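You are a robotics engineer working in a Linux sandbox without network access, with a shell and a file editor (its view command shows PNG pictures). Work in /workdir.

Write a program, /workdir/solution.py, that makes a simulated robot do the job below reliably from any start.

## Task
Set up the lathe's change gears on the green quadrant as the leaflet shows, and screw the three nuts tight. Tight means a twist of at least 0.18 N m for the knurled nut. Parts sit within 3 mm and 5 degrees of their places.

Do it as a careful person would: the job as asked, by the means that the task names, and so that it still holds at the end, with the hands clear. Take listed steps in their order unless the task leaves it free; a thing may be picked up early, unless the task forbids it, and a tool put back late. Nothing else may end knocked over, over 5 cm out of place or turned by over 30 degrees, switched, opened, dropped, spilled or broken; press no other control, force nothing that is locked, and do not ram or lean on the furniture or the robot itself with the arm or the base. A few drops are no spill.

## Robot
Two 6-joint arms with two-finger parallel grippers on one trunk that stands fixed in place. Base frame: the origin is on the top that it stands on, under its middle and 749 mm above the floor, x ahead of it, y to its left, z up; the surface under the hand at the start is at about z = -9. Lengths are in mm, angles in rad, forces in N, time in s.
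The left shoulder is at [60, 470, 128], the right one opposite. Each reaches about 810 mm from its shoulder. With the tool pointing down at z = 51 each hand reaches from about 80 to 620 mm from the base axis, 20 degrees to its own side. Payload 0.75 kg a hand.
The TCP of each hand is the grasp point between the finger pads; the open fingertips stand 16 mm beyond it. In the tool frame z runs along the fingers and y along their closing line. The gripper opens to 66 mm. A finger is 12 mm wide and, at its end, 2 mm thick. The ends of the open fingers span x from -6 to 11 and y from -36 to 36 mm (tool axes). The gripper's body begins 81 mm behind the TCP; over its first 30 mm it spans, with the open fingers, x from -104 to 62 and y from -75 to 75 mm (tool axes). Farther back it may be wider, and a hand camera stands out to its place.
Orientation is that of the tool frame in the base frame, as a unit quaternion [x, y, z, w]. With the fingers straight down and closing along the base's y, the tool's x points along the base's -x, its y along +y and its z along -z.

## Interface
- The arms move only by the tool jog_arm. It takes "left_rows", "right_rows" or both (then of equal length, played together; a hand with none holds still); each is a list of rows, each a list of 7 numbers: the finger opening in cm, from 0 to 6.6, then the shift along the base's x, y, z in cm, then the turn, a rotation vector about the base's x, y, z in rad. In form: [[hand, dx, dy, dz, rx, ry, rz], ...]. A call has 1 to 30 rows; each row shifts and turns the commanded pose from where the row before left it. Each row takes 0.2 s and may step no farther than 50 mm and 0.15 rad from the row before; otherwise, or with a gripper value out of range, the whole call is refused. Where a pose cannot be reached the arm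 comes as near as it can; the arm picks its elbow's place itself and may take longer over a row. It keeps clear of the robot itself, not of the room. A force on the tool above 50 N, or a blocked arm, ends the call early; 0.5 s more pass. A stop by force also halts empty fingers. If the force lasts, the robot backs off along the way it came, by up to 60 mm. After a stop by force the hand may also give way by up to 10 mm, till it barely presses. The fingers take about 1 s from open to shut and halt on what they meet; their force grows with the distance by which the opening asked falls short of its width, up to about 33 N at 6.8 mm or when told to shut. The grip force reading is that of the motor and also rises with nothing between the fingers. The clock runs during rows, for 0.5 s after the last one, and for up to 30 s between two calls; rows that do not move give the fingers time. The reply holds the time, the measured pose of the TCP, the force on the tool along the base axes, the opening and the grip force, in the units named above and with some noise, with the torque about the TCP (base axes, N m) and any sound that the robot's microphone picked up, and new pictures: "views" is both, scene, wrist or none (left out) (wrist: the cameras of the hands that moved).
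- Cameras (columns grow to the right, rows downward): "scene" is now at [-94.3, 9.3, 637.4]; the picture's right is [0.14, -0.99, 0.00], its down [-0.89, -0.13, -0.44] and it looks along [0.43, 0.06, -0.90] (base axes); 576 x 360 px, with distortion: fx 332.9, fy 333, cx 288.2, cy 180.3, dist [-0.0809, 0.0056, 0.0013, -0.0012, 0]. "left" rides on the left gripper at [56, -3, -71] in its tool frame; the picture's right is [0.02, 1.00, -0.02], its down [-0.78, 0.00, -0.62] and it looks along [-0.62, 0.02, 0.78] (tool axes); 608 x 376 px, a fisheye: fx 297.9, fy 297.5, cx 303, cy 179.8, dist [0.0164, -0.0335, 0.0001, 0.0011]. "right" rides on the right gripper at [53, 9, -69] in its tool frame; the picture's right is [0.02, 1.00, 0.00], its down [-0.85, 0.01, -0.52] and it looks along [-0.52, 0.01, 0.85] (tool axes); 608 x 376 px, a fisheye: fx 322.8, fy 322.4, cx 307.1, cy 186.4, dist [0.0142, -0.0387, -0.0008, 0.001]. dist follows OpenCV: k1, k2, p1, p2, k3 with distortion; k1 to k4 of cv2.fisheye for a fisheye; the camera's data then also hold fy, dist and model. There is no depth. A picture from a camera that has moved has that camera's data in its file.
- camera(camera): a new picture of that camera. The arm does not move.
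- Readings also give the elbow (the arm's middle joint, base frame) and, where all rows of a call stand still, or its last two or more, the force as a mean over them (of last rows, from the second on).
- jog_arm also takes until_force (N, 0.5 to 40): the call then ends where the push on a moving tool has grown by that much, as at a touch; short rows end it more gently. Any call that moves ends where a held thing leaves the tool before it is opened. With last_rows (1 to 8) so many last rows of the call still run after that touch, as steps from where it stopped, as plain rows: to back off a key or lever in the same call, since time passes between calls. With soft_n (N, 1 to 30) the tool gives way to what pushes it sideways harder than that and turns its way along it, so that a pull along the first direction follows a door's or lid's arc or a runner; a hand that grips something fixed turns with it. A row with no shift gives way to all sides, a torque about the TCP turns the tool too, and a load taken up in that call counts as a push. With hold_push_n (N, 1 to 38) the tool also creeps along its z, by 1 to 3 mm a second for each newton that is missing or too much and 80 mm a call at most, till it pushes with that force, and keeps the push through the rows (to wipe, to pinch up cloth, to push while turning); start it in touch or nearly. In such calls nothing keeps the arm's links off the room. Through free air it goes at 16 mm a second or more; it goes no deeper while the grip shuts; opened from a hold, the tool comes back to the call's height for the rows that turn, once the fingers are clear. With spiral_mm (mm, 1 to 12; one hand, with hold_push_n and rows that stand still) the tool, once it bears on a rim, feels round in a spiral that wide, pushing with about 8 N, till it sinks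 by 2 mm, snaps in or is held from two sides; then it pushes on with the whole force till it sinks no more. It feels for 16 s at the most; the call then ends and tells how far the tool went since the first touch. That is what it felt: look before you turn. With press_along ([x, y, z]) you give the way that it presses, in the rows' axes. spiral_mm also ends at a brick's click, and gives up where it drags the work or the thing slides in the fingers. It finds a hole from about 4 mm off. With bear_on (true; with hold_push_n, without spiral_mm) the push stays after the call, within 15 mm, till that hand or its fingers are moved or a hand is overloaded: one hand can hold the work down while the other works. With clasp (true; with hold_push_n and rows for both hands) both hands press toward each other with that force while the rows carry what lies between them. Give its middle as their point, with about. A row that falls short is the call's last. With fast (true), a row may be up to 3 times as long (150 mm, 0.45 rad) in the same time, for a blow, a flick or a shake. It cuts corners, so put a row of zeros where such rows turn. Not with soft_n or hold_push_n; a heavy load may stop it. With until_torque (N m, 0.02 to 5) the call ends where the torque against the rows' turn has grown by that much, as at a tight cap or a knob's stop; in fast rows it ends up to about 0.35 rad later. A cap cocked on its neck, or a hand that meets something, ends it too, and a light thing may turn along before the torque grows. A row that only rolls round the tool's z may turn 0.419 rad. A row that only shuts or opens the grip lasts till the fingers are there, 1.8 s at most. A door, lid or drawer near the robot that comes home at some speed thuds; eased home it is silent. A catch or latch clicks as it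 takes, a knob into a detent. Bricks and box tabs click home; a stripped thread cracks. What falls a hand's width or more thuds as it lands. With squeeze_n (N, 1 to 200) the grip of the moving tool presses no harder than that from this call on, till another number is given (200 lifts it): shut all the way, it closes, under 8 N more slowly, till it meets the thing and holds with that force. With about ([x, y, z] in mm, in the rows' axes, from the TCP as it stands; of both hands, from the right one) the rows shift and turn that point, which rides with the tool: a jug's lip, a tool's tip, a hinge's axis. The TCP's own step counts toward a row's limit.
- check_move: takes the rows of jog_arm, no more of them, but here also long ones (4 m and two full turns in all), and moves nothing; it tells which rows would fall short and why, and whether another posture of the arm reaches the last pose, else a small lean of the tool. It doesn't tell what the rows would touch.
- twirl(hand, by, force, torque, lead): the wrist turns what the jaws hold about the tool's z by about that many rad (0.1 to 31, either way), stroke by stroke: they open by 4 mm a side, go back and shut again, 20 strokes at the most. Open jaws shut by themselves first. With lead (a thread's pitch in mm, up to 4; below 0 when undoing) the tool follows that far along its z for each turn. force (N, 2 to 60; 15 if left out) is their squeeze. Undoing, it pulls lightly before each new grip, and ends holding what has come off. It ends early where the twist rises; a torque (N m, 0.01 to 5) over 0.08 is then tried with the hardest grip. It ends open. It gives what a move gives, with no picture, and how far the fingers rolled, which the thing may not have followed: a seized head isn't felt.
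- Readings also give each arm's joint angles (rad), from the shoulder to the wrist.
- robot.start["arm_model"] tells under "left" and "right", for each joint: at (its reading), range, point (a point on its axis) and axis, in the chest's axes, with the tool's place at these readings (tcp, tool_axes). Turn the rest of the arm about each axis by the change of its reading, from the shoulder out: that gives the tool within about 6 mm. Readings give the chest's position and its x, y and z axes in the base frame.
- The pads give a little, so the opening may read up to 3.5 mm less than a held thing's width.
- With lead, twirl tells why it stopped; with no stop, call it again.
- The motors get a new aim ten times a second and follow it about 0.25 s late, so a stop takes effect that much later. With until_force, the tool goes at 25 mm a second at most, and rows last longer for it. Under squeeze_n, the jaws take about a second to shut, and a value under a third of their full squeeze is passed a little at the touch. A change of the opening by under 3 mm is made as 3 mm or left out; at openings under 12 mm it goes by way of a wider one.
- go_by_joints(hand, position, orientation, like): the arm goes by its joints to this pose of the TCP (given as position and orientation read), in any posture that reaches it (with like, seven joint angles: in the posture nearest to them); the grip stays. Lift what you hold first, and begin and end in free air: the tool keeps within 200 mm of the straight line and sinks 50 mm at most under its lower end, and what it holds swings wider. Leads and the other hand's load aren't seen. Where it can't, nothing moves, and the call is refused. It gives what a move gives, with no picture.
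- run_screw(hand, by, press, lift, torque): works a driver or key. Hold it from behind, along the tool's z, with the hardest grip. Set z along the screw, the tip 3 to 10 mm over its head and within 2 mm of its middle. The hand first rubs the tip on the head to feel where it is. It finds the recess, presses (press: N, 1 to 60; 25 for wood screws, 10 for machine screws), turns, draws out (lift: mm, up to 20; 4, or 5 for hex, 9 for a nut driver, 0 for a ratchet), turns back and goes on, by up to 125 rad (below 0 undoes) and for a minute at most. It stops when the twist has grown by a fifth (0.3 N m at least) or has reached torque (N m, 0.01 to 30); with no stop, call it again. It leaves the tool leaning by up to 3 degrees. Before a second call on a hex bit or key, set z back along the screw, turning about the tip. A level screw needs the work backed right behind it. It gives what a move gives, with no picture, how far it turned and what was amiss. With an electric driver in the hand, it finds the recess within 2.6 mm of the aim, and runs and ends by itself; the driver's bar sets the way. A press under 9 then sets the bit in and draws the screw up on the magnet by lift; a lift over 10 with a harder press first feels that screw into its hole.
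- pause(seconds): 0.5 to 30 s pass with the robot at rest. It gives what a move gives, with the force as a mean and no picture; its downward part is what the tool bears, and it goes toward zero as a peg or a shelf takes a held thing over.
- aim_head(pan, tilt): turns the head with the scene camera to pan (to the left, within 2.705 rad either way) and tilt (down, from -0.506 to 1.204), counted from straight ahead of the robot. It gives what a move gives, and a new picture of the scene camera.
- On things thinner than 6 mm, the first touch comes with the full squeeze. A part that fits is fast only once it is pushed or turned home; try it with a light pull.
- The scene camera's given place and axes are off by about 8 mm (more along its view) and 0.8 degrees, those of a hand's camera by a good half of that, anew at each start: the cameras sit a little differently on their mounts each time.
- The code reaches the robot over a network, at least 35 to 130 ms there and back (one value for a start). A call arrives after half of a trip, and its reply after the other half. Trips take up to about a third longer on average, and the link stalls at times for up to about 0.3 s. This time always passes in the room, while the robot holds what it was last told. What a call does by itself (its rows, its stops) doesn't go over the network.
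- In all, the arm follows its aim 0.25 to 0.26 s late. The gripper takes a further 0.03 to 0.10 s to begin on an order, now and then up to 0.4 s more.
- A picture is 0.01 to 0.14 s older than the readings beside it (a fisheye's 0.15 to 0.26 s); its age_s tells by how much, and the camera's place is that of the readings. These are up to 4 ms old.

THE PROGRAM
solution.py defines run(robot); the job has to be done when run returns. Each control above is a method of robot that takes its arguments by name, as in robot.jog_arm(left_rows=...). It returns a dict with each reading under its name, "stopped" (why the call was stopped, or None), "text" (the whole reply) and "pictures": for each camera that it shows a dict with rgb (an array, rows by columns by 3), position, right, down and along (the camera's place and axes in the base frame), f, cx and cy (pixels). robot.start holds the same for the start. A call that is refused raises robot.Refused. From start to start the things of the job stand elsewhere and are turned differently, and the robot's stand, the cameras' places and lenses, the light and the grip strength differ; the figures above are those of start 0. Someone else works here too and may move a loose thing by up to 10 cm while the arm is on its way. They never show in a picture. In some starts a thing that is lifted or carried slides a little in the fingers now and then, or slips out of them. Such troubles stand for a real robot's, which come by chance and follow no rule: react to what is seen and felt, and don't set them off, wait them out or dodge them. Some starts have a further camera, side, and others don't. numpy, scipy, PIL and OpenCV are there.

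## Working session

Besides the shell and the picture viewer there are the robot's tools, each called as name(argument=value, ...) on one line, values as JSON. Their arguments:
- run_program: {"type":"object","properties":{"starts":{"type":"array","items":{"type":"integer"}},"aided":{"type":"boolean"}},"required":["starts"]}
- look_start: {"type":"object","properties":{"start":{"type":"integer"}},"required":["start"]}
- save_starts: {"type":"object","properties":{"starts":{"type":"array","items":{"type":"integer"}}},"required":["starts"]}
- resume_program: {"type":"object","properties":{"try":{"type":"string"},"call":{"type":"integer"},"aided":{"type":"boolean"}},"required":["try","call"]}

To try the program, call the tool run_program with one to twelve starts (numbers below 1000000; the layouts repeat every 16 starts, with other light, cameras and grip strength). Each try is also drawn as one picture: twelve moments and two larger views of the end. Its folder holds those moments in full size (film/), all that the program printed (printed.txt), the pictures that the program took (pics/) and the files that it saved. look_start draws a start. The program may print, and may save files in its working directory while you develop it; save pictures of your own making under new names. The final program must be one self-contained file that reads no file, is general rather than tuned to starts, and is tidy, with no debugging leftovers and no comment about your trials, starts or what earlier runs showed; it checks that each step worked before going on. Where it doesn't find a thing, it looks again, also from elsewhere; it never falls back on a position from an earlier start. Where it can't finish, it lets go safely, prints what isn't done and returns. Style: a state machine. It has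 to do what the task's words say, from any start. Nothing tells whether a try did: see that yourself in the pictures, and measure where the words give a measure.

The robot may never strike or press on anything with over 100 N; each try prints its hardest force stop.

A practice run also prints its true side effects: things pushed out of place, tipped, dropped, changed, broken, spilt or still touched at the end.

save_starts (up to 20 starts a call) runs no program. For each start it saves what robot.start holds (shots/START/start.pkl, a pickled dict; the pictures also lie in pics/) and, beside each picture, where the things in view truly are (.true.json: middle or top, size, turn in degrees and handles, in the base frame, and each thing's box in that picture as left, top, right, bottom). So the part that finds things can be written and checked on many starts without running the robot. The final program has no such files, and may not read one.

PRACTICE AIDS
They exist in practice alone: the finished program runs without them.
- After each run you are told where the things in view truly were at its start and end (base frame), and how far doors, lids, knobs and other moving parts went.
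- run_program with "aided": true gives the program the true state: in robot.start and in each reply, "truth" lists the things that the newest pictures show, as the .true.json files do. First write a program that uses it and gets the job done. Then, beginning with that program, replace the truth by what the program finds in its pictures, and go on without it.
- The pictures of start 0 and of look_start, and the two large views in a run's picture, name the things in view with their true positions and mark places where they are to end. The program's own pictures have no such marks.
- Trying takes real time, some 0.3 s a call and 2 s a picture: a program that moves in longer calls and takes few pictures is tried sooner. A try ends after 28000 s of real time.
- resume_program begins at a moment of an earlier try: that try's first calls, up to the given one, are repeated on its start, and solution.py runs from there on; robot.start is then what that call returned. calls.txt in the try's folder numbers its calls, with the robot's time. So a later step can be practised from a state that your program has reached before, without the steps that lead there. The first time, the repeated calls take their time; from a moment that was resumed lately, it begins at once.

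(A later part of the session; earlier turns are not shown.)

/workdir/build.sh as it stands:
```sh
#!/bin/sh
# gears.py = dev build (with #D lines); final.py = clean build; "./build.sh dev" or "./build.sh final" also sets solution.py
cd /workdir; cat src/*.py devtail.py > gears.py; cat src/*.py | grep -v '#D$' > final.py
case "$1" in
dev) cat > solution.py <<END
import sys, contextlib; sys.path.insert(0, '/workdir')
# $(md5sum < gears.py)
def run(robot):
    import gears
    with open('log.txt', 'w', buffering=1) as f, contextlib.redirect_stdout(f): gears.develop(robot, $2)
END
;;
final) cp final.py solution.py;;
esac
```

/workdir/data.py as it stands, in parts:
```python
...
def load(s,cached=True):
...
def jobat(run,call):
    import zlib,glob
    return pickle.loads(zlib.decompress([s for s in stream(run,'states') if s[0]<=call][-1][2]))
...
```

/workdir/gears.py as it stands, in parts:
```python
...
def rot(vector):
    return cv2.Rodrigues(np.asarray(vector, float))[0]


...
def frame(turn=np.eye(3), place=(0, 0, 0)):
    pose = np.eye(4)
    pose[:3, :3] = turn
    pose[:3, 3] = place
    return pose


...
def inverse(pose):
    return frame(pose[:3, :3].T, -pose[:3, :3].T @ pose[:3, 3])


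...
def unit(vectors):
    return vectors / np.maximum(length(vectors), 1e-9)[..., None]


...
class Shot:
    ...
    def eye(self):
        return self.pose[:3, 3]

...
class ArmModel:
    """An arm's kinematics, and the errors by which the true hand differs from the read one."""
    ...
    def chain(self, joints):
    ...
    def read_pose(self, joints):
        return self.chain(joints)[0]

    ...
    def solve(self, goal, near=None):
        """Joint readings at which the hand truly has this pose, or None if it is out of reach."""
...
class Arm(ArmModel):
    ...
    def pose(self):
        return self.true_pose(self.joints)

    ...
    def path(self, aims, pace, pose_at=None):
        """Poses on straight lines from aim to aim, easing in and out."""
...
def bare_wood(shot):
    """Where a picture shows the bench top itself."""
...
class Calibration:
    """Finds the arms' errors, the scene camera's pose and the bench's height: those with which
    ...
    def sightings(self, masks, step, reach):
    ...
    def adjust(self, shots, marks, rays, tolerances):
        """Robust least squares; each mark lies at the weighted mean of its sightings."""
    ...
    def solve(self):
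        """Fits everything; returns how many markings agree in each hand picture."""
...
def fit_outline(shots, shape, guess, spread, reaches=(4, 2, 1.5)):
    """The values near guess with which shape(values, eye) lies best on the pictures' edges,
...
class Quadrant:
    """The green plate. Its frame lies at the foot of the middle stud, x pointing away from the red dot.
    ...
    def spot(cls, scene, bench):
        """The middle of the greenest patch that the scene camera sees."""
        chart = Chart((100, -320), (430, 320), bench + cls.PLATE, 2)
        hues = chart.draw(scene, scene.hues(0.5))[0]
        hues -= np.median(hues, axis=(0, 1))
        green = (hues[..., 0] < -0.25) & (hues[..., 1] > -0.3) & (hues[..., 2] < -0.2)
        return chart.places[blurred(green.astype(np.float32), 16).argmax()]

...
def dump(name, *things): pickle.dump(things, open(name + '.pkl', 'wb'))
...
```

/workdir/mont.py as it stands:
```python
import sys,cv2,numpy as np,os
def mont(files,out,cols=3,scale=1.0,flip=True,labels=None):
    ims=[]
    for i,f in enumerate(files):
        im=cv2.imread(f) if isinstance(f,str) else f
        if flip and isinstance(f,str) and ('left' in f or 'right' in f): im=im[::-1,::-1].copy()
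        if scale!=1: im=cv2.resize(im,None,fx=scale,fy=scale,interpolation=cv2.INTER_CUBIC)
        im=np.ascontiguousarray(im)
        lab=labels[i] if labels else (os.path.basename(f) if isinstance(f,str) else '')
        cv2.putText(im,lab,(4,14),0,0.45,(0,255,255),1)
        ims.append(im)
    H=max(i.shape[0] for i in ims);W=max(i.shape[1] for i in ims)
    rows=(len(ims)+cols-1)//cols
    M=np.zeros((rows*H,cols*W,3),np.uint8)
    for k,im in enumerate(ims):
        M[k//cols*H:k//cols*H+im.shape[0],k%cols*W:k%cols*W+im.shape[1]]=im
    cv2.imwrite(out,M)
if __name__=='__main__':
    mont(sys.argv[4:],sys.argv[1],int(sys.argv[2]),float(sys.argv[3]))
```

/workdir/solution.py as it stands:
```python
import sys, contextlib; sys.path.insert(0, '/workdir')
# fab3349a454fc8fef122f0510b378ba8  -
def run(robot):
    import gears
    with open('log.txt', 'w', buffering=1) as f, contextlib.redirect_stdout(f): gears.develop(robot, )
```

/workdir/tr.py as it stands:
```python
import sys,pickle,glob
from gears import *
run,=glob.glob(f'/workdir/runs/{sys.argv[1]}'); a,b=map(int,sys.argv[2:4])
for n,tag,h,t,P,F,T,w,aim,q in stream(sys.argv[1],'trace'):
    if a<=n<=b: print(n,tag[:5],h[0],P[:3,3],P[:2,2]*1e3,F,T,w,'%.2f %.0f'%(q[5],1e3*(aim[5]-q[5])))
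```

View /workdir/runs/035_start11/film.png

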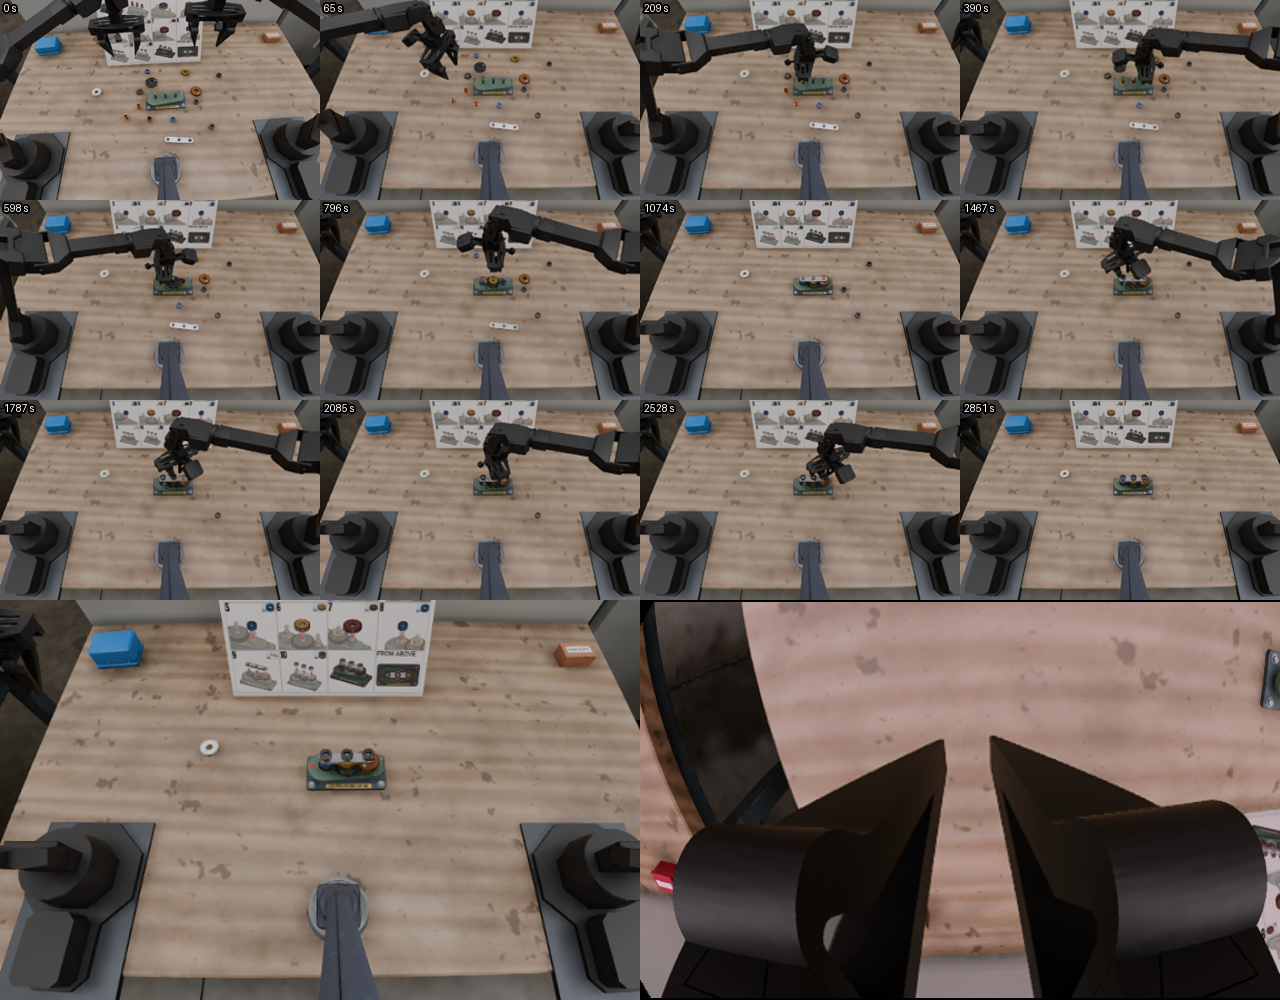

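```bash
cd /workdir; export OMP_NUM_THREADS=1 OPENBLAS_NUM_THREADS=1; python3 tr.py 035_start11 926 1030 | cut -c1-130
```

```text
926 grasp r [ 269.1 -142.7   20.1] [3.6 3.8] [0.4 0.9 2.1] [-0.03, 0.05, 0.02] 22.7 -0.28 -0
927 grasp r [ 267.6 -143.7  130.7] [-6.7 -9.3] [ 0.2  0.  -2.2] [0.01, 0.0, 0.0] 22.7 -0.28 1
929 carry r [284.9  21.1 122.6] [ -9.8 -19.5] [-3.  -6.3 -1.5] [0.04, -0.01, -0.04] 22.7 -2.16 -9
930 carry r [284.9  24.8 118.1] [-5.7 -1.8] [1.6 2.3 1.1] [-0.01, 0.04, -0.08] 22.7 -2.18 -4
931 carry r [283.1  24.8 108.4] [-6.3 -4.2] [1.8 3.4 0.5] [-0.05, 0.01, -0.02] 22.7 -2.18 4
932 carry r [282.8  24.8 105.3] [-6.4 -4. ] [1.6 2.6 0.5] [-0.03, -0.02, 0.01] 22.7 -2.18 4
933 carry r [282.8  24.8 105.2] [-6.4 -3.9] [1.9 2.9 0.6] [-0.05, 0.02, 0.01] 22.7 -2.18 4
934 threa r [283.1  25.2 100.3] [-4.9 -0.7] [1.  2.6 1.3] [-0.02, 0.0, 0.01] 22.7 -2.17 4
935 threa r [283.1  25.3  97.7] [-4.4  0.4] [1.1 2.2 0.4] [-0.01, -0.02, 0.03] 22.7 -2.17 4
936 threa r [283.2  25.4  96.6] [-3.7  1.8] [0.9 1.1 1. ] [-0.03, -0.03, 0.01] 22.7 -2.18 4
937 threa r [283.   24.7  94.1] [-4.8 -0.6] [0.8 0.3 0.9] [-0.02, 0.02, -0.05] 22.7 -2.18 4
938 threa r [282.4  26.8  89.4] [-2.5  5.7] [-0.7 -2.4 -2. ] [0.09, -0.02, 0.01] 22.7 -2.17 4
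939 recov r [282.1  25.9  89.4] [-4.4  1.3] [-1.5 -3.3 -1. ] [0.02, -0.01, 0.02] 34.8 -2.17 -0
940 recov r [283.6  28.4 138.6] [0.4 9.2] [ 0.1 -0.8 -1.1] [-0.03, 0.03, 0.04] 34.8 -2.18 2
942 recov r [283.2  27.9 132.6] [-4.6 -1.5] [0.4 0.5 1.1] [-0.01, 0.0, -0.01] 34.8 -2.18 -0
943 screw r [281.8  22.3  91. ] [-10.6 -25. ] [2.8 3.7 1.2] [0.01, 0.03, 0.04] 34.8 -2.17 0
944 screw r [282.   22.1  89.7] [ -8.3 -25.2] [ 1.   2.2 -0.8] [-0.01, -0.01, -0.04] 34.8 -2.60 -5
945 screw r [282.1  21.9  90.6] [ -8.  -24.8] [ 1.9  2.6 -1. ] [0.04, -0.03, 0.04] 34.8 -2.60 4
946 screw r [281.3  23.5  97.2] [ -1.5 -13.7] [2.  3.8 0.1] [-0.05, 0.07, 0.05] 34.8 -2.60 3
947 screw r [281.1  23.3  98. ] [ -0.1 -10.5] [2.2 4.5 0.7] [-0.05, 0.05, 0.02] 34.8 -2.60 1
948 screw r [281.8  24.   92.9] [ 3.4 -3.2] [2.7 4.1 0.6] [-0.03, 0.06, 0.06] 34.8 -2.60 2
949 screw r [281.4  23.5  86.4] [ 3.  -3.6] [2.2 4.4 0.7] [-0.02, 0.04, 0.03] 34.8 -2.60 1
950 screw r [280.3  22.5  80.3] [ 2.1 -6.2] [1.1 2.  0.3] [0.0, 0.05, -0.02] 34.8 -2.60 1
951 screw r [279.8  22.5  83.1] [ 0.6 -9.2] [-1.1 -4.1 -1.1] [0.0, -0.06, 0.07] 34.8 -2.60 1
952 screw r [281.1  24.5  82.5] [ 2.  -6.4] [-2.3 -4.  -1.7] [0.06, -0.04, 0.03] 34.8 -2.60 1
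953 screw r [280.9  23.7  78.2] [ 1.7 -7.3] [3.9 6.  0.3] [-0.01, 0.04, 0.02] 34.8 -2.60 1
954 screw r [280.6  23.6  79.5] [ 2.6 -5. ] [ 1.8  5.1 -0.6] [-0.03, 0.0, 0.01] 34.8 -2.60 1
955 screw r [280.5  23.4  80.4] [ 2.6 -5.1] [-0.2 -0.3 -1.3] [0.03, -0.04, 0.04] 34.8 -2.60 1
956 screw r [280.2  24.   81.2] [ 3.1 -1. ] [ 1.9  2.1 -0.5] [-0.02, 0.01, 0.04] 23.1 -2.59 0
957 screw r [279.6  25.7  81.3] [5.1 5. ] [-0.8  2.7 -0.2] [-0.27, -0.01, 0.06] 23.1 -2.25 8
958 screw r [279.2  27.2  81.4] [3.5 6. ] [-2.6 -1.  -0.8] [0.07, -0.1, 0.07] 23.1 -1.91 10
959 screw r [279.8  28.5  81.2] [ 4.1 13.5] [1.5 8.6 0.3] [-0.23, 0.1, 0.1] 23.1 -1.55 4
960 screw r [280.4  29.6  81.3] [ 6.9 19.6] [ 4.  12.2 -0.7] [-0.11, 0.1, 0.12] 23.1 -1.21 12
961 screw r [280.6  29.8  81.3] [ 6.  17.4] [ 1.4  8.1 -1.6] [0.33, -0.08, 0.17] 23.1 -1.18 11
962 screw r [280.6  29.8  81.3] [ 6.2 17.8] [ 6.3 17.5 -0.1] [-0.15, 0.16, 0.16] 23.1 -1.15 5
963 screw r [280.8  29.9  81.3] [ 4.4 17.8] [ 5.2 15.3 -2.3] [0.04, 0.05, 0.17] 23.1 -1.12 7
964 screw r [280.8  29.9  81.3] [ 3.3 15.2] [ 7.8 20.4 -0.3] [-0.07, 0.06, 0.14] 23.1 -1.10 12
965 screw r [280.9  29.9  81.2] [ 3.1 15.3] [12.5 31.  -0.6] [0.02, 0.09, 0.16] 23.1 -1.07 11
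966 screw r [285.2  14.5  81.1] [-11.2 -33.1] [ 4.5  9.9 -0.7] [0.04, 0.02, 0.04] 33.2 -1.06 1
967 screw r [279.5  26.  102. ] [-2.8 -3.6] [-2.3 -4.1 -1.2] [0.04, -0.03, 0.01] 33.0 -1.05 6
968 screw r [280.5  29.2 103.7] [-1.1  4.4] [1.5 1.2 1.2] [-0.05, 0.01, -0.05] 33.0 -2.59 -10
969 screw r [279.   25.4  98.8] [-5.9 -6.6] [2.2 6.1 0.3] [-0.02, 0.01, -0.05] 33.0 -2.60 -3
970 screw r [279.7  24.5  99.6] [-3.6 -0.6] [2.6 5.7 0.2] [-0.06, -0.03, 0.0] 33.0 -2.60 6
971 screw r [280.7  23.9  91.5] [-2.3  2.4] [0.4 1.7 0.8] [-0.04, 0.04, 0.04] 33.0 -2.60 -2
972 screw r [280.8  24.2  88.7] [-0.9  5.5] [-0.5 -0.4  1.6] [-0.03, 0.03, 0.0] 33.0 -2.60 -2
973 screw r [280.1  23.2  83.2] [-3.   1.1] [-1.  -2.6  1.1] [0.0, 0.0, -0.02] 33.0 -2.60 -4
974 screw r [280.2  23.   81.2] [-4.5 -2.5] [-2.8 -4.3 -0.5] [-0.02, -0.01, -0.04] 33.0 -2.60 -2
975 screw r [280.8  23.7  81.4] [-3.8 -1.4] [-2.6 -4.3  0.2] [0.02, -0.03, -0.05] 33.0 -2.60 -2
976 screw r [280.4  24.2  81.5] [-4.2  0.7] [-2.  -3.5 -0. ] [0.01, -0.01, -0.04] 22.9 -2.60 -2
977 screw r [279.6  25.7  81.3] [-4.   6.3] [0.1 3.9 5.9] [-0.16, 0.01, 0.09] 22.9 -2.26 9
978 screw r [279.5  27.2  81.3] [-3.1 12.6] [ 0.1  4.2 -0.4] [-0.25, 0.01, 0.12] 22.9 -1.90 3
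979 screw r [279.9  28.5  81.3] [-0.  15.5] [ 1.9  8.2 -0.1] [0.01, -0.02, 0.08] 22.9 -1.56 9
980 screw r [280.5  29.6  81. ] [ 4.2 20.5] [ 5.3 14.1  2.5] [-0.01, 0.04, 0.12] 22.9 -1.20 7
981 screw r [280.7  29.8  81.1] [ 3.9 18.8] [0.3 7.2 2.5] [0.27, -0.01, 0.09] 22.9 -1.18 8
982 screw r [280.8  29.9  81. ] [ 2.2 12.9] [ 2.2 12.1  4.4] [0.12, -0.04, 0.09] 22.9 -1.14 3
983 screw r [280.9  29.9  81. ] [ 3.3 15.1] [ 5.8 19.3  0. ] [0.1, -0.02, 0.15] 22.9 -1.12 11
984 screw r [280.9  29.9  81. ] [ 3.3 15.8] [ 8.4 24.3 -0.1] [0.02, -0.03, 0.16] 22.9 -1.09 10
985 screw r [281.  30.  81.] [ 3.5 16.2] [ 8.9 25.5  0.4] [0.12, -0.04, 0.15] 22.9 -1.07 12
986 screw r [285.4  14.4  76.5] [-15.  -39.6] [2.9 7.1 0.5] [0.02, -0.01, 0.07] 33.0 -1.06 4
987 screw r [280.2  25.6  98.2] [ -3.4 -14. ] [-1.6 -2.2 -1.9] [0.02, -0.01, -0.01] 33.0 -1.04 3
988 screw r [279.9  26.4 100.3] [ -6.1 -11.3] [-1.2 -2.4 -0.2] [0.03, -0.07, -0.03] 33.0 -2.59 -13
989 screw r [280.3  25.6  94.7] [ -5.9 -11.7] [2.7 6.3 0.9] [-0.04, 0.01, -0.01] 33.0 -2.60 -4
990 screw r [280.3  24.5  97.5] [-3.3 -5.1] [3.  6.1 0. ] [-0.03, 0.0, 0.0] 33.0 -2.60 7
991 screw r [281.1  24.7  91.8] [-0.8 -0.3] [1.  3.5 0.1] [-0.01, -0.05, 0.05] 33.0 -2.60 0
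992 screw r [280.9  24.5  87.3] [0.  1.8] [ 1.4  5.1 -0.9] [-0.02, -0.03, 0.02] 33.0 -2.60 0
993 screw r [280.4  23.7  82.7] [-1.2 -0.7] [ 1.1  3.5 -0.6] [-0.02, 0.0, 0.02] 33.0 -2.60 0
994 screw r [280.7  22.7  79.5] [-2.1 -2.4] [0.9 2.9 0.1] [-0.01, 0.02, 0.0] 33.0 -2.60 0
995 screw r [280.7  22.8  81.4] [-2.5 -3.1] [-1.1 -2.6 -0.4] [-0.03, -0.03, 0.05] 33.0 -2.60 0
996 screw r [280.7  22.9  81.4] [-2.4 -2.8] [-0.8 -1.9  0.4] [-0.04, -0.02, 0.0] 33.0 -2.60 0
997 screw r [280.9  23.6  83.5] [-1.4 -0.3] [-2.6 -4.3 -1.4] [0.02, -0.04, 0.04] 33.0 -2.60 0
998 screw r [281.6  24.7  81.8] [1.9 6.6] [0.7 1.8 0.7] [-0.03, -0.01, 0.04] 33.0 -2.60 0
999 screw r [280.8  23.4  81.1] [-3.3 -0.4] [-1.  -2.6  0.6] [-0.01, -0.02, 0.03] 33.0 -2.60 0
1000 screw r [280.4  24.2  80.8] [-2.9  2.1] [-0.3  0.2  0.4] [-0.13, -0.01, 0.07] 22.9 -2.60 0
1001 screw r [279.8  25.5  81. ] [-2.2  4.3] [-2.3  1.6  1.8] [0.01, -0.07, 0.1] 22.9 -2.25 6
1002 screw r [279.4  26.9  80.8] [-1.9 11. ] [0.4 5.7 0. ] [-0.23, 0.02, 0.05] 22.9 -1.90 8
1003 screw r [279.9  28.4  80.8] [ 2.2 15.4] [-1.4  4.3  0. ] [0.2, 0.02, 0.11] 22.9 -1.56 8
1004 screw r [280.5  29.8  80.8] [ 4.6 18.5] [ 5.1 13.9  4.3] [-0.08, 0.12, 0.09] 22.9 -1.20 5
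1005 screw r [280.6  29.9  80.8] [ 5.2 19.9] [ 5.7 14.3 -0.6] [-0.03, 0.04, 0.11] 22.9 -1.18 8
1006 screw r [280.8  30.1  80.9] [ 5.1 19.3] [ 3.4  9.9 -4.7] [0.29, -0.05, 0.13] 22.9 -1.15 3
1007 screw r [280.8  30.1  80.9] [ 3.9 16.8] [ 6.2 17.7 -1.7] [-0.03, 0.15, 0.1] 22.9 -1.12 8
1008 screw r [281.   30.   80.8] [ 3.7 16.8] [ 9.8 27.3 -4.9] [0.0, 0.13, 0.19] 22.9 -1.09 9
1009 screw r [281.3  29.7  80.5] [ 4.4 17.7] [ 9.  26.1 -4.5] [0.25, -0.12, 0.17] 22.9 -1.07 11
1010 screw r [282.9  29.1  80.8] [ 4.8 18.7] [11.4 26.9 -3.3] [0.3, -0.15, 0.12] 22.9 -0.71 6
1011 screw r [283.8  25.6  81.6] [1.9 1.4] [ 6.8 16.  -2.2] [0.18, -0.2, 0.05] 22.9 -0.36 2
1012 screw r [283.4  25.5  81.6] [-0.6 -0.3] [ 4.2 13.7 -4.8] [0.23, -0.2, 0.06] 22.9 -0.01 6
1013 screw r [282.7  25.7  81.5] [-5.5 -6.4] [ 5.9 15.7  2.8] [0.1, 0.03, 0.09] 22.9 0.34 5
1014 screw r [282.5  26.1  81.5] [-7.1 -7.7] [1.6 8.  0.8] [0.28, -0.09, 0.11] 22.9 0.69 4
1015 screw r [282.4  26.2  81.5] [-9.3 -8.3] [2.4 9.8 0.6] [0.2, 0.0, 0.07] 22.9 0.71 9
1016 screw r [282.4  26.2  81.5] [-9.1 -7.8] [ 2.  10.   1.5] [0.1, -0.01, 0.08] 22.9 0.75 2
1017 screw r [282.4  26.3  81.6] [-9.2 -8. ] [-0.2  7.7 -0.1] [0.16, 0.04, 0.12] 22.9 0.77 1
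1018 screw r [282.3  26.2  81.5] [-9.4 -4.3] [ 1.5 12.3  6.3] [-0.1, 0.01, 0.06] 22.9 0.80 6
1019 screw r [282.3  26.5  81.5] [-9.3 -3.8] [-3.1  2.8 -3.9] [0.02, -0.03, 0.09] 22.9 0.83 -1
1020 screw r [286.6  23.   81.7] [ -5.7 -12.9] [-0.7  1.6 -1.3] [0.05, -0.03, 0.02] 33.0 0.83 -1
1021 screw r [285.4  22.6  93.1] [-10.7 -22.3] [-0.8 -2.  -1.9] [0.05, -0.02, 0.03] 32.8 0.84 1
1022 screw r [288.7  22.6  93. ] [ -5.1 -17.5] [ 1.1  2.3 -1.2] [0.06, -0.02, -0.03] 32.8 -1.80 -802
1023 screw r [288.8  22.3  93.1] [ -5.1 -18.6] [ 0.4  2.6 -1.4] [0.02, 0.02, -0.04] 32.8 -2.59 -15
1024 screw r [288.3  21.   94.7] [ -4.6 -17.7] [ 3.1  6.2 -0.5] [-0.03, 0.01, 0.0] 32.8 -2.59 -1
1025 screw r [284.8  22.5  98.1] [ -1.5 -11. ] [3.3 6.1 1.2] [-0.01, -0.04, 0.07] 32.8 -2.58 -0
1026 screw r [283.4  22.8  98.3] [ -1.4 -11.1] [ 2.3  6.2 -0.1] [0.02, -0.07, 0.07] 32.8 -2.58 1
1027 screw r [281.7  23.3  99.9] [ 0.6 -5.9] [3.5 5.1 0. ] [-0.05, 0.01, 0.01] 32.8 -2.58 -0
1028 screw r [281.3  24.   92.8] [ 3.1 -1. ] [2.8 4.3 0.9] [-0.03, 0.02, 0.05] 32.8 -2.57 -2
1029 screw r [280.3  22.1  80.5] [ 1.3 -4.5] [ 1.2  3.2 -0.2] [-0.01, -0.03, -0.01] 32.8 -2.57 -2
1030 screw r [280.   22.1  83.7] [ 0.1 -6.9] [-1.9 -4.2 -0.6] [0.04, -0.07, 0.0] 32.8 -2.57 -2
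```

```bash
cd /workdir; export OMP_NUM_THREADS=1 OPENBLAS_NUM_THREADS=1; sed -n 1,52p runs/035_start15/log.txt | cut -c1-140; python3 - <<'E'
from data import *
for r in ('035_start4','035_start5','035_start9','035_start11','035_start15','028_start12','028_start7'):
    j=jobat(r,100)
    for a in j.arms: print(r,a.hand[0],np.round(a.errors/a.SPREAD,1))
E
```

```text
0 prepare 5 calibrate   agreed [153 148 108 142  89  37  44  56  47 147 118 110  73 111  59  40  50  37  51 122] bench -6.7
  quadrant [319.3 -40.   25.2] -1.392 1.086
72 survey == bush on the first stud
73 search   far [282.6 131.1] unlike 2.2 bu0:0.84
76 approach   seen left sure 0.89 [-0.2  0.5  0.1]
80 grasp   shut w -1.5 sure 0.46 [ 0.7  0.4 -0.3]
90 carry   hover sure 0.46 [-0.1 -0.5  0.4] stretch 529
96 thread   lowered 0.7 [ 0.  -0.4] [-1.8  4.5 11.6]
143 inspect   after sure 0.43 [-0.1  0.2  0. ]
145 survey == bush on the middle stud
148 search   far [208.7  81.8] unlike 2.2 bu0:0.84
151 approach   seen right sure 0.77 [-1.4 -0.7  1.2]
159 grasp   shut w -1.5 sure 0.62 [ 0.7  0.7 -0.8]
172 carry   hover sure 0.54 [ 0.  -0.3  0.6] stretch 502
178 thread   lowered 0.3 [1.3 0.4] [-10.6 -11.9   9.2]
219 inspect   after sure 0.61 [-1.  -1.6 -0.1]
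221 survey == bush on the last stud
224 search   far [300.2 254.5] unlike 2.4 bu0:0.81
228 approach   seen left sure 0.88 [-0.4 -0.1  0.1]
232 grasp   shut w -1.5 sure 0.49 [ 0.8  0.3 -0.6]
245 set_down   put [132.6  28.2] 0.7 [-0.6  2.8  7. ]
265 survey == bush on the last stud
270 search   far [128.9  29.1] unlike 2.4 bu0:0.83
274 approach   seen right sure 0.79 [-1.7  1.6  0.8]
281 grasp   shut w -1.5 sure 0.56 [ 0.8  0.6 -1.1]
297 carry   hover sure 0.55 [-0.1  0.1 -1.2] stretch 469
302 thread   lowered -0.4 [ 1.4 -0. ] [-11.1 -10.1  11.4]
351 inspect   after sure 0.56 [-0.4 -0.8 -0.1]
353 survey == iron gear on the middle stud
356 search   far [ 222.7 -303.3] unlike 1.2 ir0:0.81
360 approach   seen right sure 0.77 [-1.5  0.5 -0. ]
365 grasp   shut w -0.8 sure 0.66 [0.5 0.7 0.8]
376 carry   hover sure 0.70 [0.8 0.  0.6] stretch 502
381 thread   lowered 23.2 [ 0.5 -0.5] [-0.6 -0.1 15.3]
  wiggled 16.6 [1.5 0.9] [-3.2 -5.5 14.7]
419 press   stalled 2.4
  stalled 2.4
  pressed 2.4 [ 1.1 -1.6] [-2.1  1.7 39.2]
452 inspect   after sure 0.74 [-1.  -1.6 -0. ]
454 survey == steel gear on the first stud
457 search   far [ 432.2 -147.9] unlike 1.3 st0:0.87
460 approach   seen right sure 0.83 [-0.9  0.7 -0.4]
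464 grasp   shut w -1.0 sure 0.18 [ 0.5 -0.2  0. ]
474 carry   hover sure 0.68 [ 0.6  0.8 -6.3] stretch 537
479 thread   lowered 24.1 [-0.2 -0.1] [-1.2 -2.8 15.3]
  wiggled 24.0 [ 0.  -0.3] [ 0.7  1.4 15.3]
  wiggled 23.0 [0.3 0.1] [-0.6 -0.9 15.1]
  wiggled 17.5 [1.3 1.4] [-4.7 -8.1 13.8]
529 press   stalled 2.7
  stalled 2.7
  pressed 2.7 [-0.4  0.4] [-1.9 -2.2 40.1]
Setback in press: the steel gear is not home
035_start4 l [ 1.1 -0.5 -0.1  0.1 -0.7  0.2  0.1  0.2 -0.1 -0.9  1.1  0.5 -1.2  0.3 -0.6 -0.5]
035_start4 r [-1.8 -1.   0.4  0.7  0.9 -0.3  0.7  0.3 -0.8  0.5 -0.1  1.7  0.3  0.5  0.9  0.7]
035_start5 l [-0.  -0.5  0.   0.2 -0.  -0.1  0.1  0.1 -0.5 -0.1 -0.2  1.1 -0.4  0.3 -0.4 -0.2]
035_start5 r [-0.1  0.1 -0.2 -0.2  0.4 -0.   0.   0.1 -0.2  0.  -1.2  0.2  0.2  0.5 -0.5 -0.4]
035_start9 l [-1.6 -1.   0.   0.9  0.1 -0.7  0.4  0.2 -0.1 -0.4  0.6  0.6 -0.1  0.5 -1.2 -0.8]
035_start9 r [ 0.7 -0.7  0.1 -0.1 -1.  -0.1  0.3  0.3 -0.6 -0.3 -0.   0.6  0.5  0.5  0.8  0.6]
035_start11 l [-1.8 -1.6 -0.4  0.9  1.   0.7  0.4  0.7 -0.8 -0.8  0.9  0.9 -0.9 -0.   0.7  0.4]
035_start11 r [-0.1 -2.2  0.3  1.1 -1.1 -0.4  0.9  0.8 -0.2 -1.   0.4  1.2 -0.4  0.7  0.7  0.4]
035_start15 l [-0.2  1.   0.6 -1.4  0.3  0.3 -0.4 -0.6  0.1  0.   0.2  0.5  0.4 -1.1  0.6  0.4]
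035_start15 r [ 2.5  3.2 -0.7 -1.1 -2.1  0.5 -0.8 -1.4 -0.6  1.1 -0.2 -0.5  1.3 -0.8  0.5  0.4]
028_start12 l [-0.1  1.  -0.2 -0.5  0.2  0.6 -0.1 -0.4 -0.   0.4  0.2  0.7 -0.6 -0.   0.8  0.4]
028_start12 r [ 1.3  0.5 -0.1 -0.7 -0.9  0.2 -0.5 -0.3  0.3 -0.3 -0.5 -0.5  0.5  0.1 -1.3 -0.9]
028_start7 l [ 1.   1.5  0.4 -1.9  1.5  1.2 -0.6 -0.2 -0.2  0.2 -0.6 -0.6 -0.2  0.3 -0.3 -0.3]
028_start7 r [ 0.8  0.5 -0.2  0.3 -0.2 -0.1 -0.1 -0.3  0.  -0.1  0.7  0.7  0.5 -0.1  0.  -0. ]
```

```bash
cd /workdir; export OMP_NUM_THREADS=1 OPENBLAS_NUM_THREADS=1; grep -E "seen|after|lowered|quadr" runs/035_start11/log.txt | sed -E 's/[0-9]+ (approach|thread|inspect)//; s/seen (.).*/\1/' | tr '\n' ' ' | sed -E 's/ ([lr])  /\n\1/g'; echo; ls runs/*/cal.pkl; cat > t_k.py <<'E'
from data import *
import sys
TRUTH={'035_start4':(204.3,-45.6,28.6),'035_start5':(297.7,101.2,27.6),'035_start9':(283,91,23.9),'035_start15':(309.4,-47.2,29.1)}
def perarm(j,shots):
    q=j.quadrant; out=[]
    for h in 'lr':
        own=[s for s in shots if s.arm.hand[0]==h]
        v,share=fit_outline(own,q.shape,[*q.pose[:3,3],q.yaw,q.scale],[3,3,3,.02,.02],(3,2,1.5,1.5))
        out.append(np.r_[v[:3]-q.pose[:3,3],100*(v[4]-q.scale)])
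    return out
if __name__=='__main__':
  for r in sys.argv[1:]:
    scene,shots=pickle.load(open(f'runs/{r}/cal.pkl','rb')); arms=[shots[0].arm,shots[-1].arm]
    c=Calibration(arms,scene,shots,-5.); ag=c.solve(); close=[s for k,s in enumerate(shots) if 4<=k%10<=8]
    j=jobat(r,100); j.quadrant=Quadrant(close,Quadrant.spot(scene,c.bench),c.bench)
    print(r,ag.sum(),'prior %.0f %.0f %.0f'%((c.values[:c.shared]**2).sum(),(c.values[c.shared:][:6]**2).sum(),(c.values[c.shared+6:]**2).sum()),j.quadrant.pose[:3,3]-TRUTH.get(r,np.nan),*perarm(j,close))
E
python3 t_k.py 035_start4 035_start5 035_start9 035_start11 035_start15 028_start12 028_start7 028_start8 028_start14
```

```text
  quadrant [283.8 -15.6  27.3] -1.548 0.974   
l  lowered 0.5 [-1.1 -0.2] [ 6.3 -4.3 12.2]    after sure 0.57 [ 0.6 -0.1 -0. ]   
l  lowered 1.4 [-1.1  0. ] [ 4.  -3.   6.9]    after sure 0.50 [ 0.5 -0.3 -0.1]   
r  lowered 1.2 [-0.7 -0. ] [4.8 4.4 7.8]    after sure 0.62 [ 0.2  0.8 -0.1]   
l  lowered 15.1 [-0.6 -0.1] [ 1.9  0.1 14.9]    after sure 0.79 [ 0.3 -0.   0.2]   
l  lowered 15.6 [-0.7  0.6] [ 0.9  0.2 14.9]    after sure 0.77 [0.1 0.1 0.2]   
r  lowered 14.7 [-0.6 -0.2] [ 0.4  0.3 14.9]    after sure 0.59 [0.3 0.3 0.1]   
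r  lowered 2.5 [-0.4 -0.3] [0.1 4.1 4.3]    after sure 0.92 [0.4 1.  0.3]   
r  lowered 6.5 [-0.3  0.6] [-0.5 -1.7 16.6]    after sure 0.88 [0.6 0.7 0.2]   
l  lowered 1.1 [-0.5  0.1] [ 1.5 -1.5  2.2]    after sure 0.68 [-0.2 -0.3  0.3]   
r  lowered 4.6 [-0.5 -0.9] [1.6 4.1 6.4]    after sure 0.68 [ 0.5  1.8 -0.5]   
rSetback in thread: the right arm was stopped: stopped in row 2 (right hand): the force on the tool passed its limit at 50 N (the readings are from after the stop); the commanded pose is now the measured one    after sure 0.57 [0.7 1.8 0.1]   
r  lowered 7.4 [-0.4 -0.8] [2.3 3.  7.6]    after sure 0.60 [ 0.4  1.2 -0. ]   
r  lowered 8.8 [-0.4 -0.8] [1.4 5.1 8.5]    after sure 0.72 [0.1 1.1 0.1] 
runs/027_start2/cal.pkl
runs/028_start12/cal.pkl
runs/028_start14/cal.pkl
runs/028_start7/cal.pkl
runs/028_start8/cal.pkl
runs/035_start11/cal.pkl
runs/035_start15/cal.pkl
runs/035_start4/cal.pkl
runs/035_start5/cal.pkl
runs/035_start9/cal.pkl
035_start4 1983 prior 19 7 24 [-1.47 -1.74  1.3 ] [ 0.02 -0.11 -0.1   0.03] [-0.01  0.27 -0.69  0.46]
035_start5 1484 prior 5 2 9 [-0.98 -1.42  0.88] [ 0.04 -0.05 -0.16 -0.02] [-0.02  0.39 -0.57  0.6 ]
035_start9 1509 prior 13 1 10 [2.53 0.86 0.76] [ 0.13 -0.07 -0.07  0.07] [-0.04  0.12 -0.25  0.18]
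035_start11 1518 prior 27 7 48 [nan nan nan] [ 0.22 -0.18 -0.53 -0.1 ] [ 0.09  0.55 -0.46 -0.01]
035_start15 1742 prior 37 10 62 [ 9.87  7.16 -3.88] [-0.17  0.69  1.18 -0.86] [-0.47 -0.41  0.95 -0.55]
028_start12 1786 prior 11 3 21 [nan nan nan] [ 0.17  0.17  0.18 -0.17] [-0.18 -0.2   0.41 -0.26]
028_start7 1356 prior 15 11 17 [nan nan nan] [ 0.1   0.13  0.17 -0.14] [-0.1  -0.15  0.21 -0.12]
028_start8 1633 prior 7 4 11 [nan nan nan] [ 0.13  0.    0.03 -0.03] [-0.15 -0.02 -0.01 -0.01]
028_start14 2019 prior 5 2 14 [nan nan nan] [ 0.13 -0.07 -0.07  0.06] [-0.05  0.13 -0.35  0.23]
```

```bash
cd /workdir; export OMP_NUM_THREADS=1 OPENBLAS_NUM_THREADS=1; cat > t_l.py <<'E'
from data import *
from t_k import TRUTH
import sys,os
RUNS='035_start4 035_start5 035_start9 035_start11 035_start15 028_start12 028_start7'.split()
BASE=ArmModel.SPREAD.copy(); tp=ArmModel.true_pose
def get(r):
    f=f'/tmp/sight_{r}.pkl'
    if not os.path.exists(f):
        ArmModel.SPREAD=BASE; ArmModel.true_pose=tp
        scene,shots=pickle.load(open(f'runs/{r}/cal.pkl','rb')); arms=[shots[0].arm,shots[-1].arm]
        c=Calibration(arms,scene,shots,-5.); c.solve(); S=c.sightings([bare_wood(s) for s in c.shots],1.0,3)
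        close=[s for k,s in enumerate(shots) if 4<=k%10<=8]; q=Quadrant(close,Quadrant.spot(scene,c.bench),c.bench)
        pickle.dump((c,S,[inverse(s.pose)@q.pose for s in close]),open(f,'wb'))
    return pickle.load(open(f,'rb'))
def levers(s,q):
    pose,points,axes=s.chain(q); arms=np.array([points[4],points[4],pose[:3,3],pose[:3,3]])-points[1:5]
    return (arms[:,0]*axes[1:5,1]-arms[:,1]*axes[1:5,0])/300
def chain2(s,q,extra):
    pose=np.eye(4)
    for k,(point,axis,angle) in enumerate(zip(s.points,s.axes,q-s.zero)):
        e=extra[k]; R=rot(e[3:]); pose=pose@frame(R,point-R@point+e[:3])
        turn=rot(axis*angle); pose=pose@frame(turn,point-turn@point)
    return pose@s.tool
def qq(s,q): return q+s.errors[:6]+np.r_[0,levers(s,q)*s.errors[6:10],0]
def link(ks,sl):
    def f(s,q):
        x=np.zeros((6,6)); x[ks,sl]=s.errors[16:].reshape(len(ks),-1); return chain2(s,qq(s,q),x)
    return f
def mid(s,q):
    x=np.zeros((6,6)); x[2,3:]=unit(s.points[2]-s.points[1])*s.errors[16]; return chain2(s,qq(s,q),x)
M={'none':([],tp),
'bshift':([4]*3,link([0],slice(0,3))),'btilt':([.01]*3,link([0],slice(3,6))),
'len':([2]*6,link([2,4],slice(0,3))),'j3':([.03],mid),'ax':([.01]*15,link([1,2,3,4,5],slice(3,6))),
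'gain':([.01]*6,lambda s,q:s.read_pose(qq(s,q)+s.errors[16:]*(q-s.zero))),
'sine':([.006]*12,lambda s,q:s.read_pose(qq(s,q)+s.errors[16:22]*np.sin(q)+s.errors[22:]*np.cos(q))),
}
def fit(r,extra,f,base=BASE):
    c0,S,Q=get(r); ArmModel.SPREAD=np.r_[base,extra]; ArmModel.true_pose=f
    c=Calibration(c0.arms,c0.shots[0],c0.shots[1:],-5.); v=c0.values; z=np.zeros(len(extra)); k=BASE/base
    c.values=np.r_[v[0],v[1:17]*k,z,v[17:33]*k,z,v[33:]]; ag=c.adjust(*S,[.8,.5,.5,.5,.5]); close=[s for k,s in enumerate(c.shots[1:]) if 4<=k%10<=8]
    c.q=np.mean([(s.pose@q)[:3,3] for s,q in zip(close,Q)],0)-TRUTH.get(r,np.nan); c.ag=ag
    c.txt='%2.0f+%2.0f+%2.0f'%((c.values[:c.shared]**2).sum(),(c.values[c.shared:][:6]**2).sum(),(c.values[c.shared+6:]**2).sum())
    return c
if __name__=='__main__':
  for n in sys.argv[1:] or M:
    cs=[fit(r,*M[n]) for r in RUNS]; print('%7s'%n,' | '.join(c.txt for c in cs),cs[4].q)
E
python3 t_l.py
```

```text
   none 19+ 7+25 |  5+ 2+10 | 13+ 1+11 | 27+ 7+51 | 38+10+66 | 11+ 3+22 | 15+11+19 [ 9.95  7.25 -4.03]Traceback (most recent call last):
  File "/workdir/t_l.py", line 46, in <module>
    cs=[fit(r,*M[n]) for r in RUNS]; print('%7s'%n,' | '.join(c.txt for c in cs),cs[4].q)
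        ~~~^^^^^^^^^
  File "/workdir/t_l.py", line 40, in fit
    c.values=np.r_[v[0],v[1:17]*k,z,v[17:33]*k,z,v[33:]]; ag=c.adjust(*S,[.8,.5,.5,.5,.5]); close=[s for k,s in enumerate(c.shots[1:]) if 4<=k%10<=8]
                                                             ~~~~~~~~^^^^^^^^^^^^^^^^^^^^^
  File "/workdir/gears.py", line 581, in adjust
    influence, poses = self.influence(), self.apply(self.values)[shots]
                       ~~~~~~~~~~~~~~^^
  File "/workdir/gears.py", line 548, in influence
    base, columns = self.apply(self.values), []
                    ~~~~~~~~~~^^^^^^^^^^^^^
  File "/workdir/gears.py", line 543, in apply
    shot.pose = nudged(shot.arm.camera_pose(shot) if shot.arm else shot.told, own)
                       ~~~~~~~~~~~~~~~~~~~~^^^^^^
  File "/workdir/gears.py", line 284, in camera_pose
    return self.true_pose(shot.joints) @ inverse(self.read_pose(shot.joints)) @ shot.told @ self.seat()
                                                                                            ~~~~~~~~~^^
  File "/workdir/gears.py", line 281, in seat
    return frame(rot(self.errors[13:]), self.errors[10:13])
                 ~~~^^^^^^^^^^^^^^^^^^
  File "/workdir/gears.py", line 17, in rot
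    return cv2.Rodrigues(np.asarray(vector, float))[0]
           ~~~~~~~~~~~~~^^^^^^^^^^^^^^^^^^^^^^^^^^^
cv2.error: OpenCV(4.12.0) /io/opencv/modules/calib3d/src/calibration_base.cpp:131: error: (-2:Unspecified error) in function 'void cv::Rodrigues(cv::InputArray, cv::OutputArray, cv::OutputArray)'
> Input matrix must be 1x3 or 3x1 for a rotation vector, or 3x3 for a rotation matrix:
>     '((srcSz == Size(3, 1) || srcSz == Size(1, 3)) && srccn == 1) || (srcSz == Size(1, 1) && srccn == 3) || (srcSz == Size(3, 3) && srccn == 1)'
> where
>     'srcSz' is [1 x 6]
```

```bash
cd /workdir; export OMP_NUM_THREADS=1 OPENBLAS_NUM_THREADS=1; sed -i 's/self.errors\[13:\]/self.errors[13:16]/' src/c_model.py; ./build.sh; python3 t_l.py
```

```text
   none 19+ 7+25 |  5+ 2+10 | 13+ 1+11 | 27+ 7+51 | 38+10+66 | 11+ 3+22 | 15+11+19 [ 9.95  7.25 -4.03]
 bshift 16+ 5+19 |  5+ 2+10 | 11+ 1+10 | 16+ 6+27 | 23+ 7+44 |  9+ 2+17 | 13+ 9+15 [ 6.97  5.1  -1.62]
  btilt 16+ 8+15 |  5+ 2+ 7 | 10+ 1+ 8 | 18+ 7+31 | 28+ 8+39 | 10+ 4+11 | 14+11+12 [ 8.34  6.44 -3.43]
    len 18+ 7+15 |  5+ 2+ 6 | 11+ 1+ 8 | 18+ 8+21 | 25+ 8+19 | 10+ 3+11 | 14+10+ 9 [ 8.5   5.81 -2.04]
     j3 18+ 7+24 |  5+ 2+10 | 12+ 1+10 | 27+ 7+51 | 38+10+64 | 11+ 3+21 | 15+11+19 [ 9.83  7.13 -4.  ]
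     ax 17+ 8+16 |  5+ 2+ 8 | 10+ 1+ 6 | 20+ 6+21 | 27+ 8+32 | 11+ 3+ 9 | 13+11+ 9 [ 6.84  6.5  -3.02]
   gain 17+ 6+18 |  5+ 2+ 9 | 11+ 1+ 9 | 20+ 8+34 | 28+ 9+51 | 10+ 3+17 | 13+10+15 [ 9.66  6.63 -3.53]
   sine 17+ 6+17 |  5+ 2+ 9 | 11+ 1+ 8 | 21+ 8+30 | 30+ 9+49 | 10+ 3+16 | 13+10+16 [ 9.5   6.54 -3.58]
```

```bash
cd /workdir; export OMP_NUM_THREADS=1 OPENBLAS_NUM_THREADS=1; cat > t_m.py <<'E'
from t_l import *
np.set_printoptions(precision=1)
def lens(s,q):
    x=np.zeros((6,6)); e=s.errors[16:]
    x[2,:3]=unit(s.points[2]-s.points[1])*e[0]; x[3,:3]=unit(s.points[4]-s.points[2])*e[1]
    if len(e)>2: x[0,:3]=e[2:5]
    if len(e)>5: x[0,3:5]=e[5:7]
    return chain2(s,qq(s,q),x)
B2=BASE.copy(); B2[:3]=.025,.02,.02
if __name__=='__main__':
  for ex in ([],[4,4],[4,4,3,3,3],[4,4,3,3,3,.005,.005]):
    cs=[fit(r,ex,lens if ex else tp,B2) for r in RUNS]; print(' | '.join(c.txt for c in cs),cs[4].q,cs[0].q)
    if len(ex) in(2,):
      for c in cs:
        for a in c.arms: print('   ',a.errors[:10]*1e3,a.errors[10:13],a.errors[16:])
  c=cs[4]; a=c.arms[1]; print(a.points,a.axes,a.tool,a.zero)
  for s in c.shots[11:]: print((inverse(s.arm.read_pose(s.joints))@s.told)[:3,3],end=' ')
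E
python3 t_m.py
```

```text
15+ 7+25 |  5+ 2+10 | 10+ 1+10 | 19+ 7+50 | 25+10+65 |  9+ 3+22 | 12+11+18 [10.1  7.5 -4.1] [-1.5 -1.8  1.4]
14+ 6+17 |  5+ 2+ 9 |  9+ 1+ 9 | 14+ 8+27 | 19+10+36 |  8+ 3+15 | 11+10+13 [10.9  5.8 -2.3] [-1.1 -1.8  0.5]
    [ 15.5   0.1  -3.4   3.  -29.2  17.8  -0.9  -0.   -0.5  -2.8] [ 5.2  2.5 -9.9] [-0.6 -0.5]
    [-27.7  -1.7   2.1  35.   38.1 -24.1   1.5  -1.5  -3.6   2.1] [-0.7  8.7  2.4] [-1.5 -0.9]
    [ -0.7  -4.1   0.   10.5  -2.  -10.3   0.3   0.7  -1.4  -0.1] [-0.8  5.3 -2.9] [ 0.  -0.2]
    [-0.8 -0.2 -1.1 -7.7 15.5 -4.   0.7  0.6 -1.2 -0.1] [-6.1  0.9  1.1] [-0.4  0.6]
    [-22.8  -4.6  -2.4  45.5   6.2 -55.5   0.6   1.   -0.6  -1.5] [ 2.8  3.2 -1.3] [-0.7 -0.7]
    [ 10.8  -3.2   0.3  -5.9 -41.9  -9.3   0.1   1.2  -1.9  -0.6] [-0.2  2.8  4.5] [-0.  -0.8]
    [-27.2  -7.   -4.3  44.4  37.4  60.6  -0.8   2.5  -1.6  -2.8] [ 4.1  4.9 -6.9] [-1.6 -2.1]
    [  1.4  -2.4  -3.3  54.9 -45.  -27.9  -1.    1.4  -0.6  -2.2] [ 2.3  5.8 -2.4] [-1.4 -2.1]
    [ -2.6  -1.4   7.6 -72.2  14.3  22.7   1.7  -0.8  -0.5   0.1] [1.2 2.  2.9] [1.9 2.7]
    [ 34.8   8.4   1.8 -56.6 -85.9  35.5   3.2  -5.3  -4.    2. ] [-1. -2.  9.] [0.5 3.3]
    [ -1.3   0.6   1.8 -24.1   8.1  48.    2.3  -1.1  -0.9   0.9] [ 1.3  3.6 -5.6] [0.1 1.3]
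    [ 20.4  -0.2  -0.6 -35.1 -33.6  14.1  -1.1   1.2   1.3  -1.2] [-2.8 -3.   3.8] [1.2 0.8]
    [ 14.3   4.9   8.9 -95.6  59.3  91.6   0.5  -1.   -1.8   0.6] [-3.1 -3.1 -2. ] [0.3 2.2]
    [10.   2.7 -3.8 15.  -7.9 -6.3 -0.  -0.  -0.3 -0.2] [3.6 3.6 4.1] [0.5 0.5]
16+ 5+16 |  6+ 2+ 9 | 10+ 1+ 8 | 14+ 7+27 | 20+ 9+36 |  9+ 3+15 | 12+10+13 [ 8.5  5.6 -2.5] [-0.8 -1.2 -0.4]
17+ 5+ 7 |  6+ 2+ 7 | 10+ 1+ 6 | 15+ 7+ 9 | 22+ 7+19 | 10+ 3+ 6 | 13+10+ 9 [ 7.3  5.6 -2.2] [-0.9 -0.9 -0.5]
[[  59.9 -469.8   80.1]
 [  59.9 -469.8  128.1]
 [  64.1 -466.7  433.9]
 [ 220.1 -351.7  483.5]
 [ 298.1 -294.2  508.3]
 [ 296.2 -295.4  403.5]] [[ 0.   0.   1. ]
 [-0.6  0.8  0. ]
 [-0.6  0.8  0. ]
 [ 0.8  0.6  0.2]
 [-0.6  0.8  0. ]
 [-0.  -0.  -1. ]] [[  -1.    -0.    -0.   294.6]
 [  -0.     1.    -0.  -296.5]
 [   0.    -0.    -1.   308.6]
 [   0.     0.     0.     1. ]] [ 0.6 -0.2  1.5  0.   1.8  0.6]
[ 48.7   0.4 -67.1] [ 48.5   0.5 -67.4] [ 48.5   0.8 -67.1] [ 48.3   0.7 -67.1] [ 48.4   0.6 -67.1] [ 48.8   0.9 -67.2] [ 48.9   0.8 -67.2] [ 48.4   0.8 -67.2] [ 48.7   0.8 -67.1] [ 48.6   0.8 -67.5] 
```

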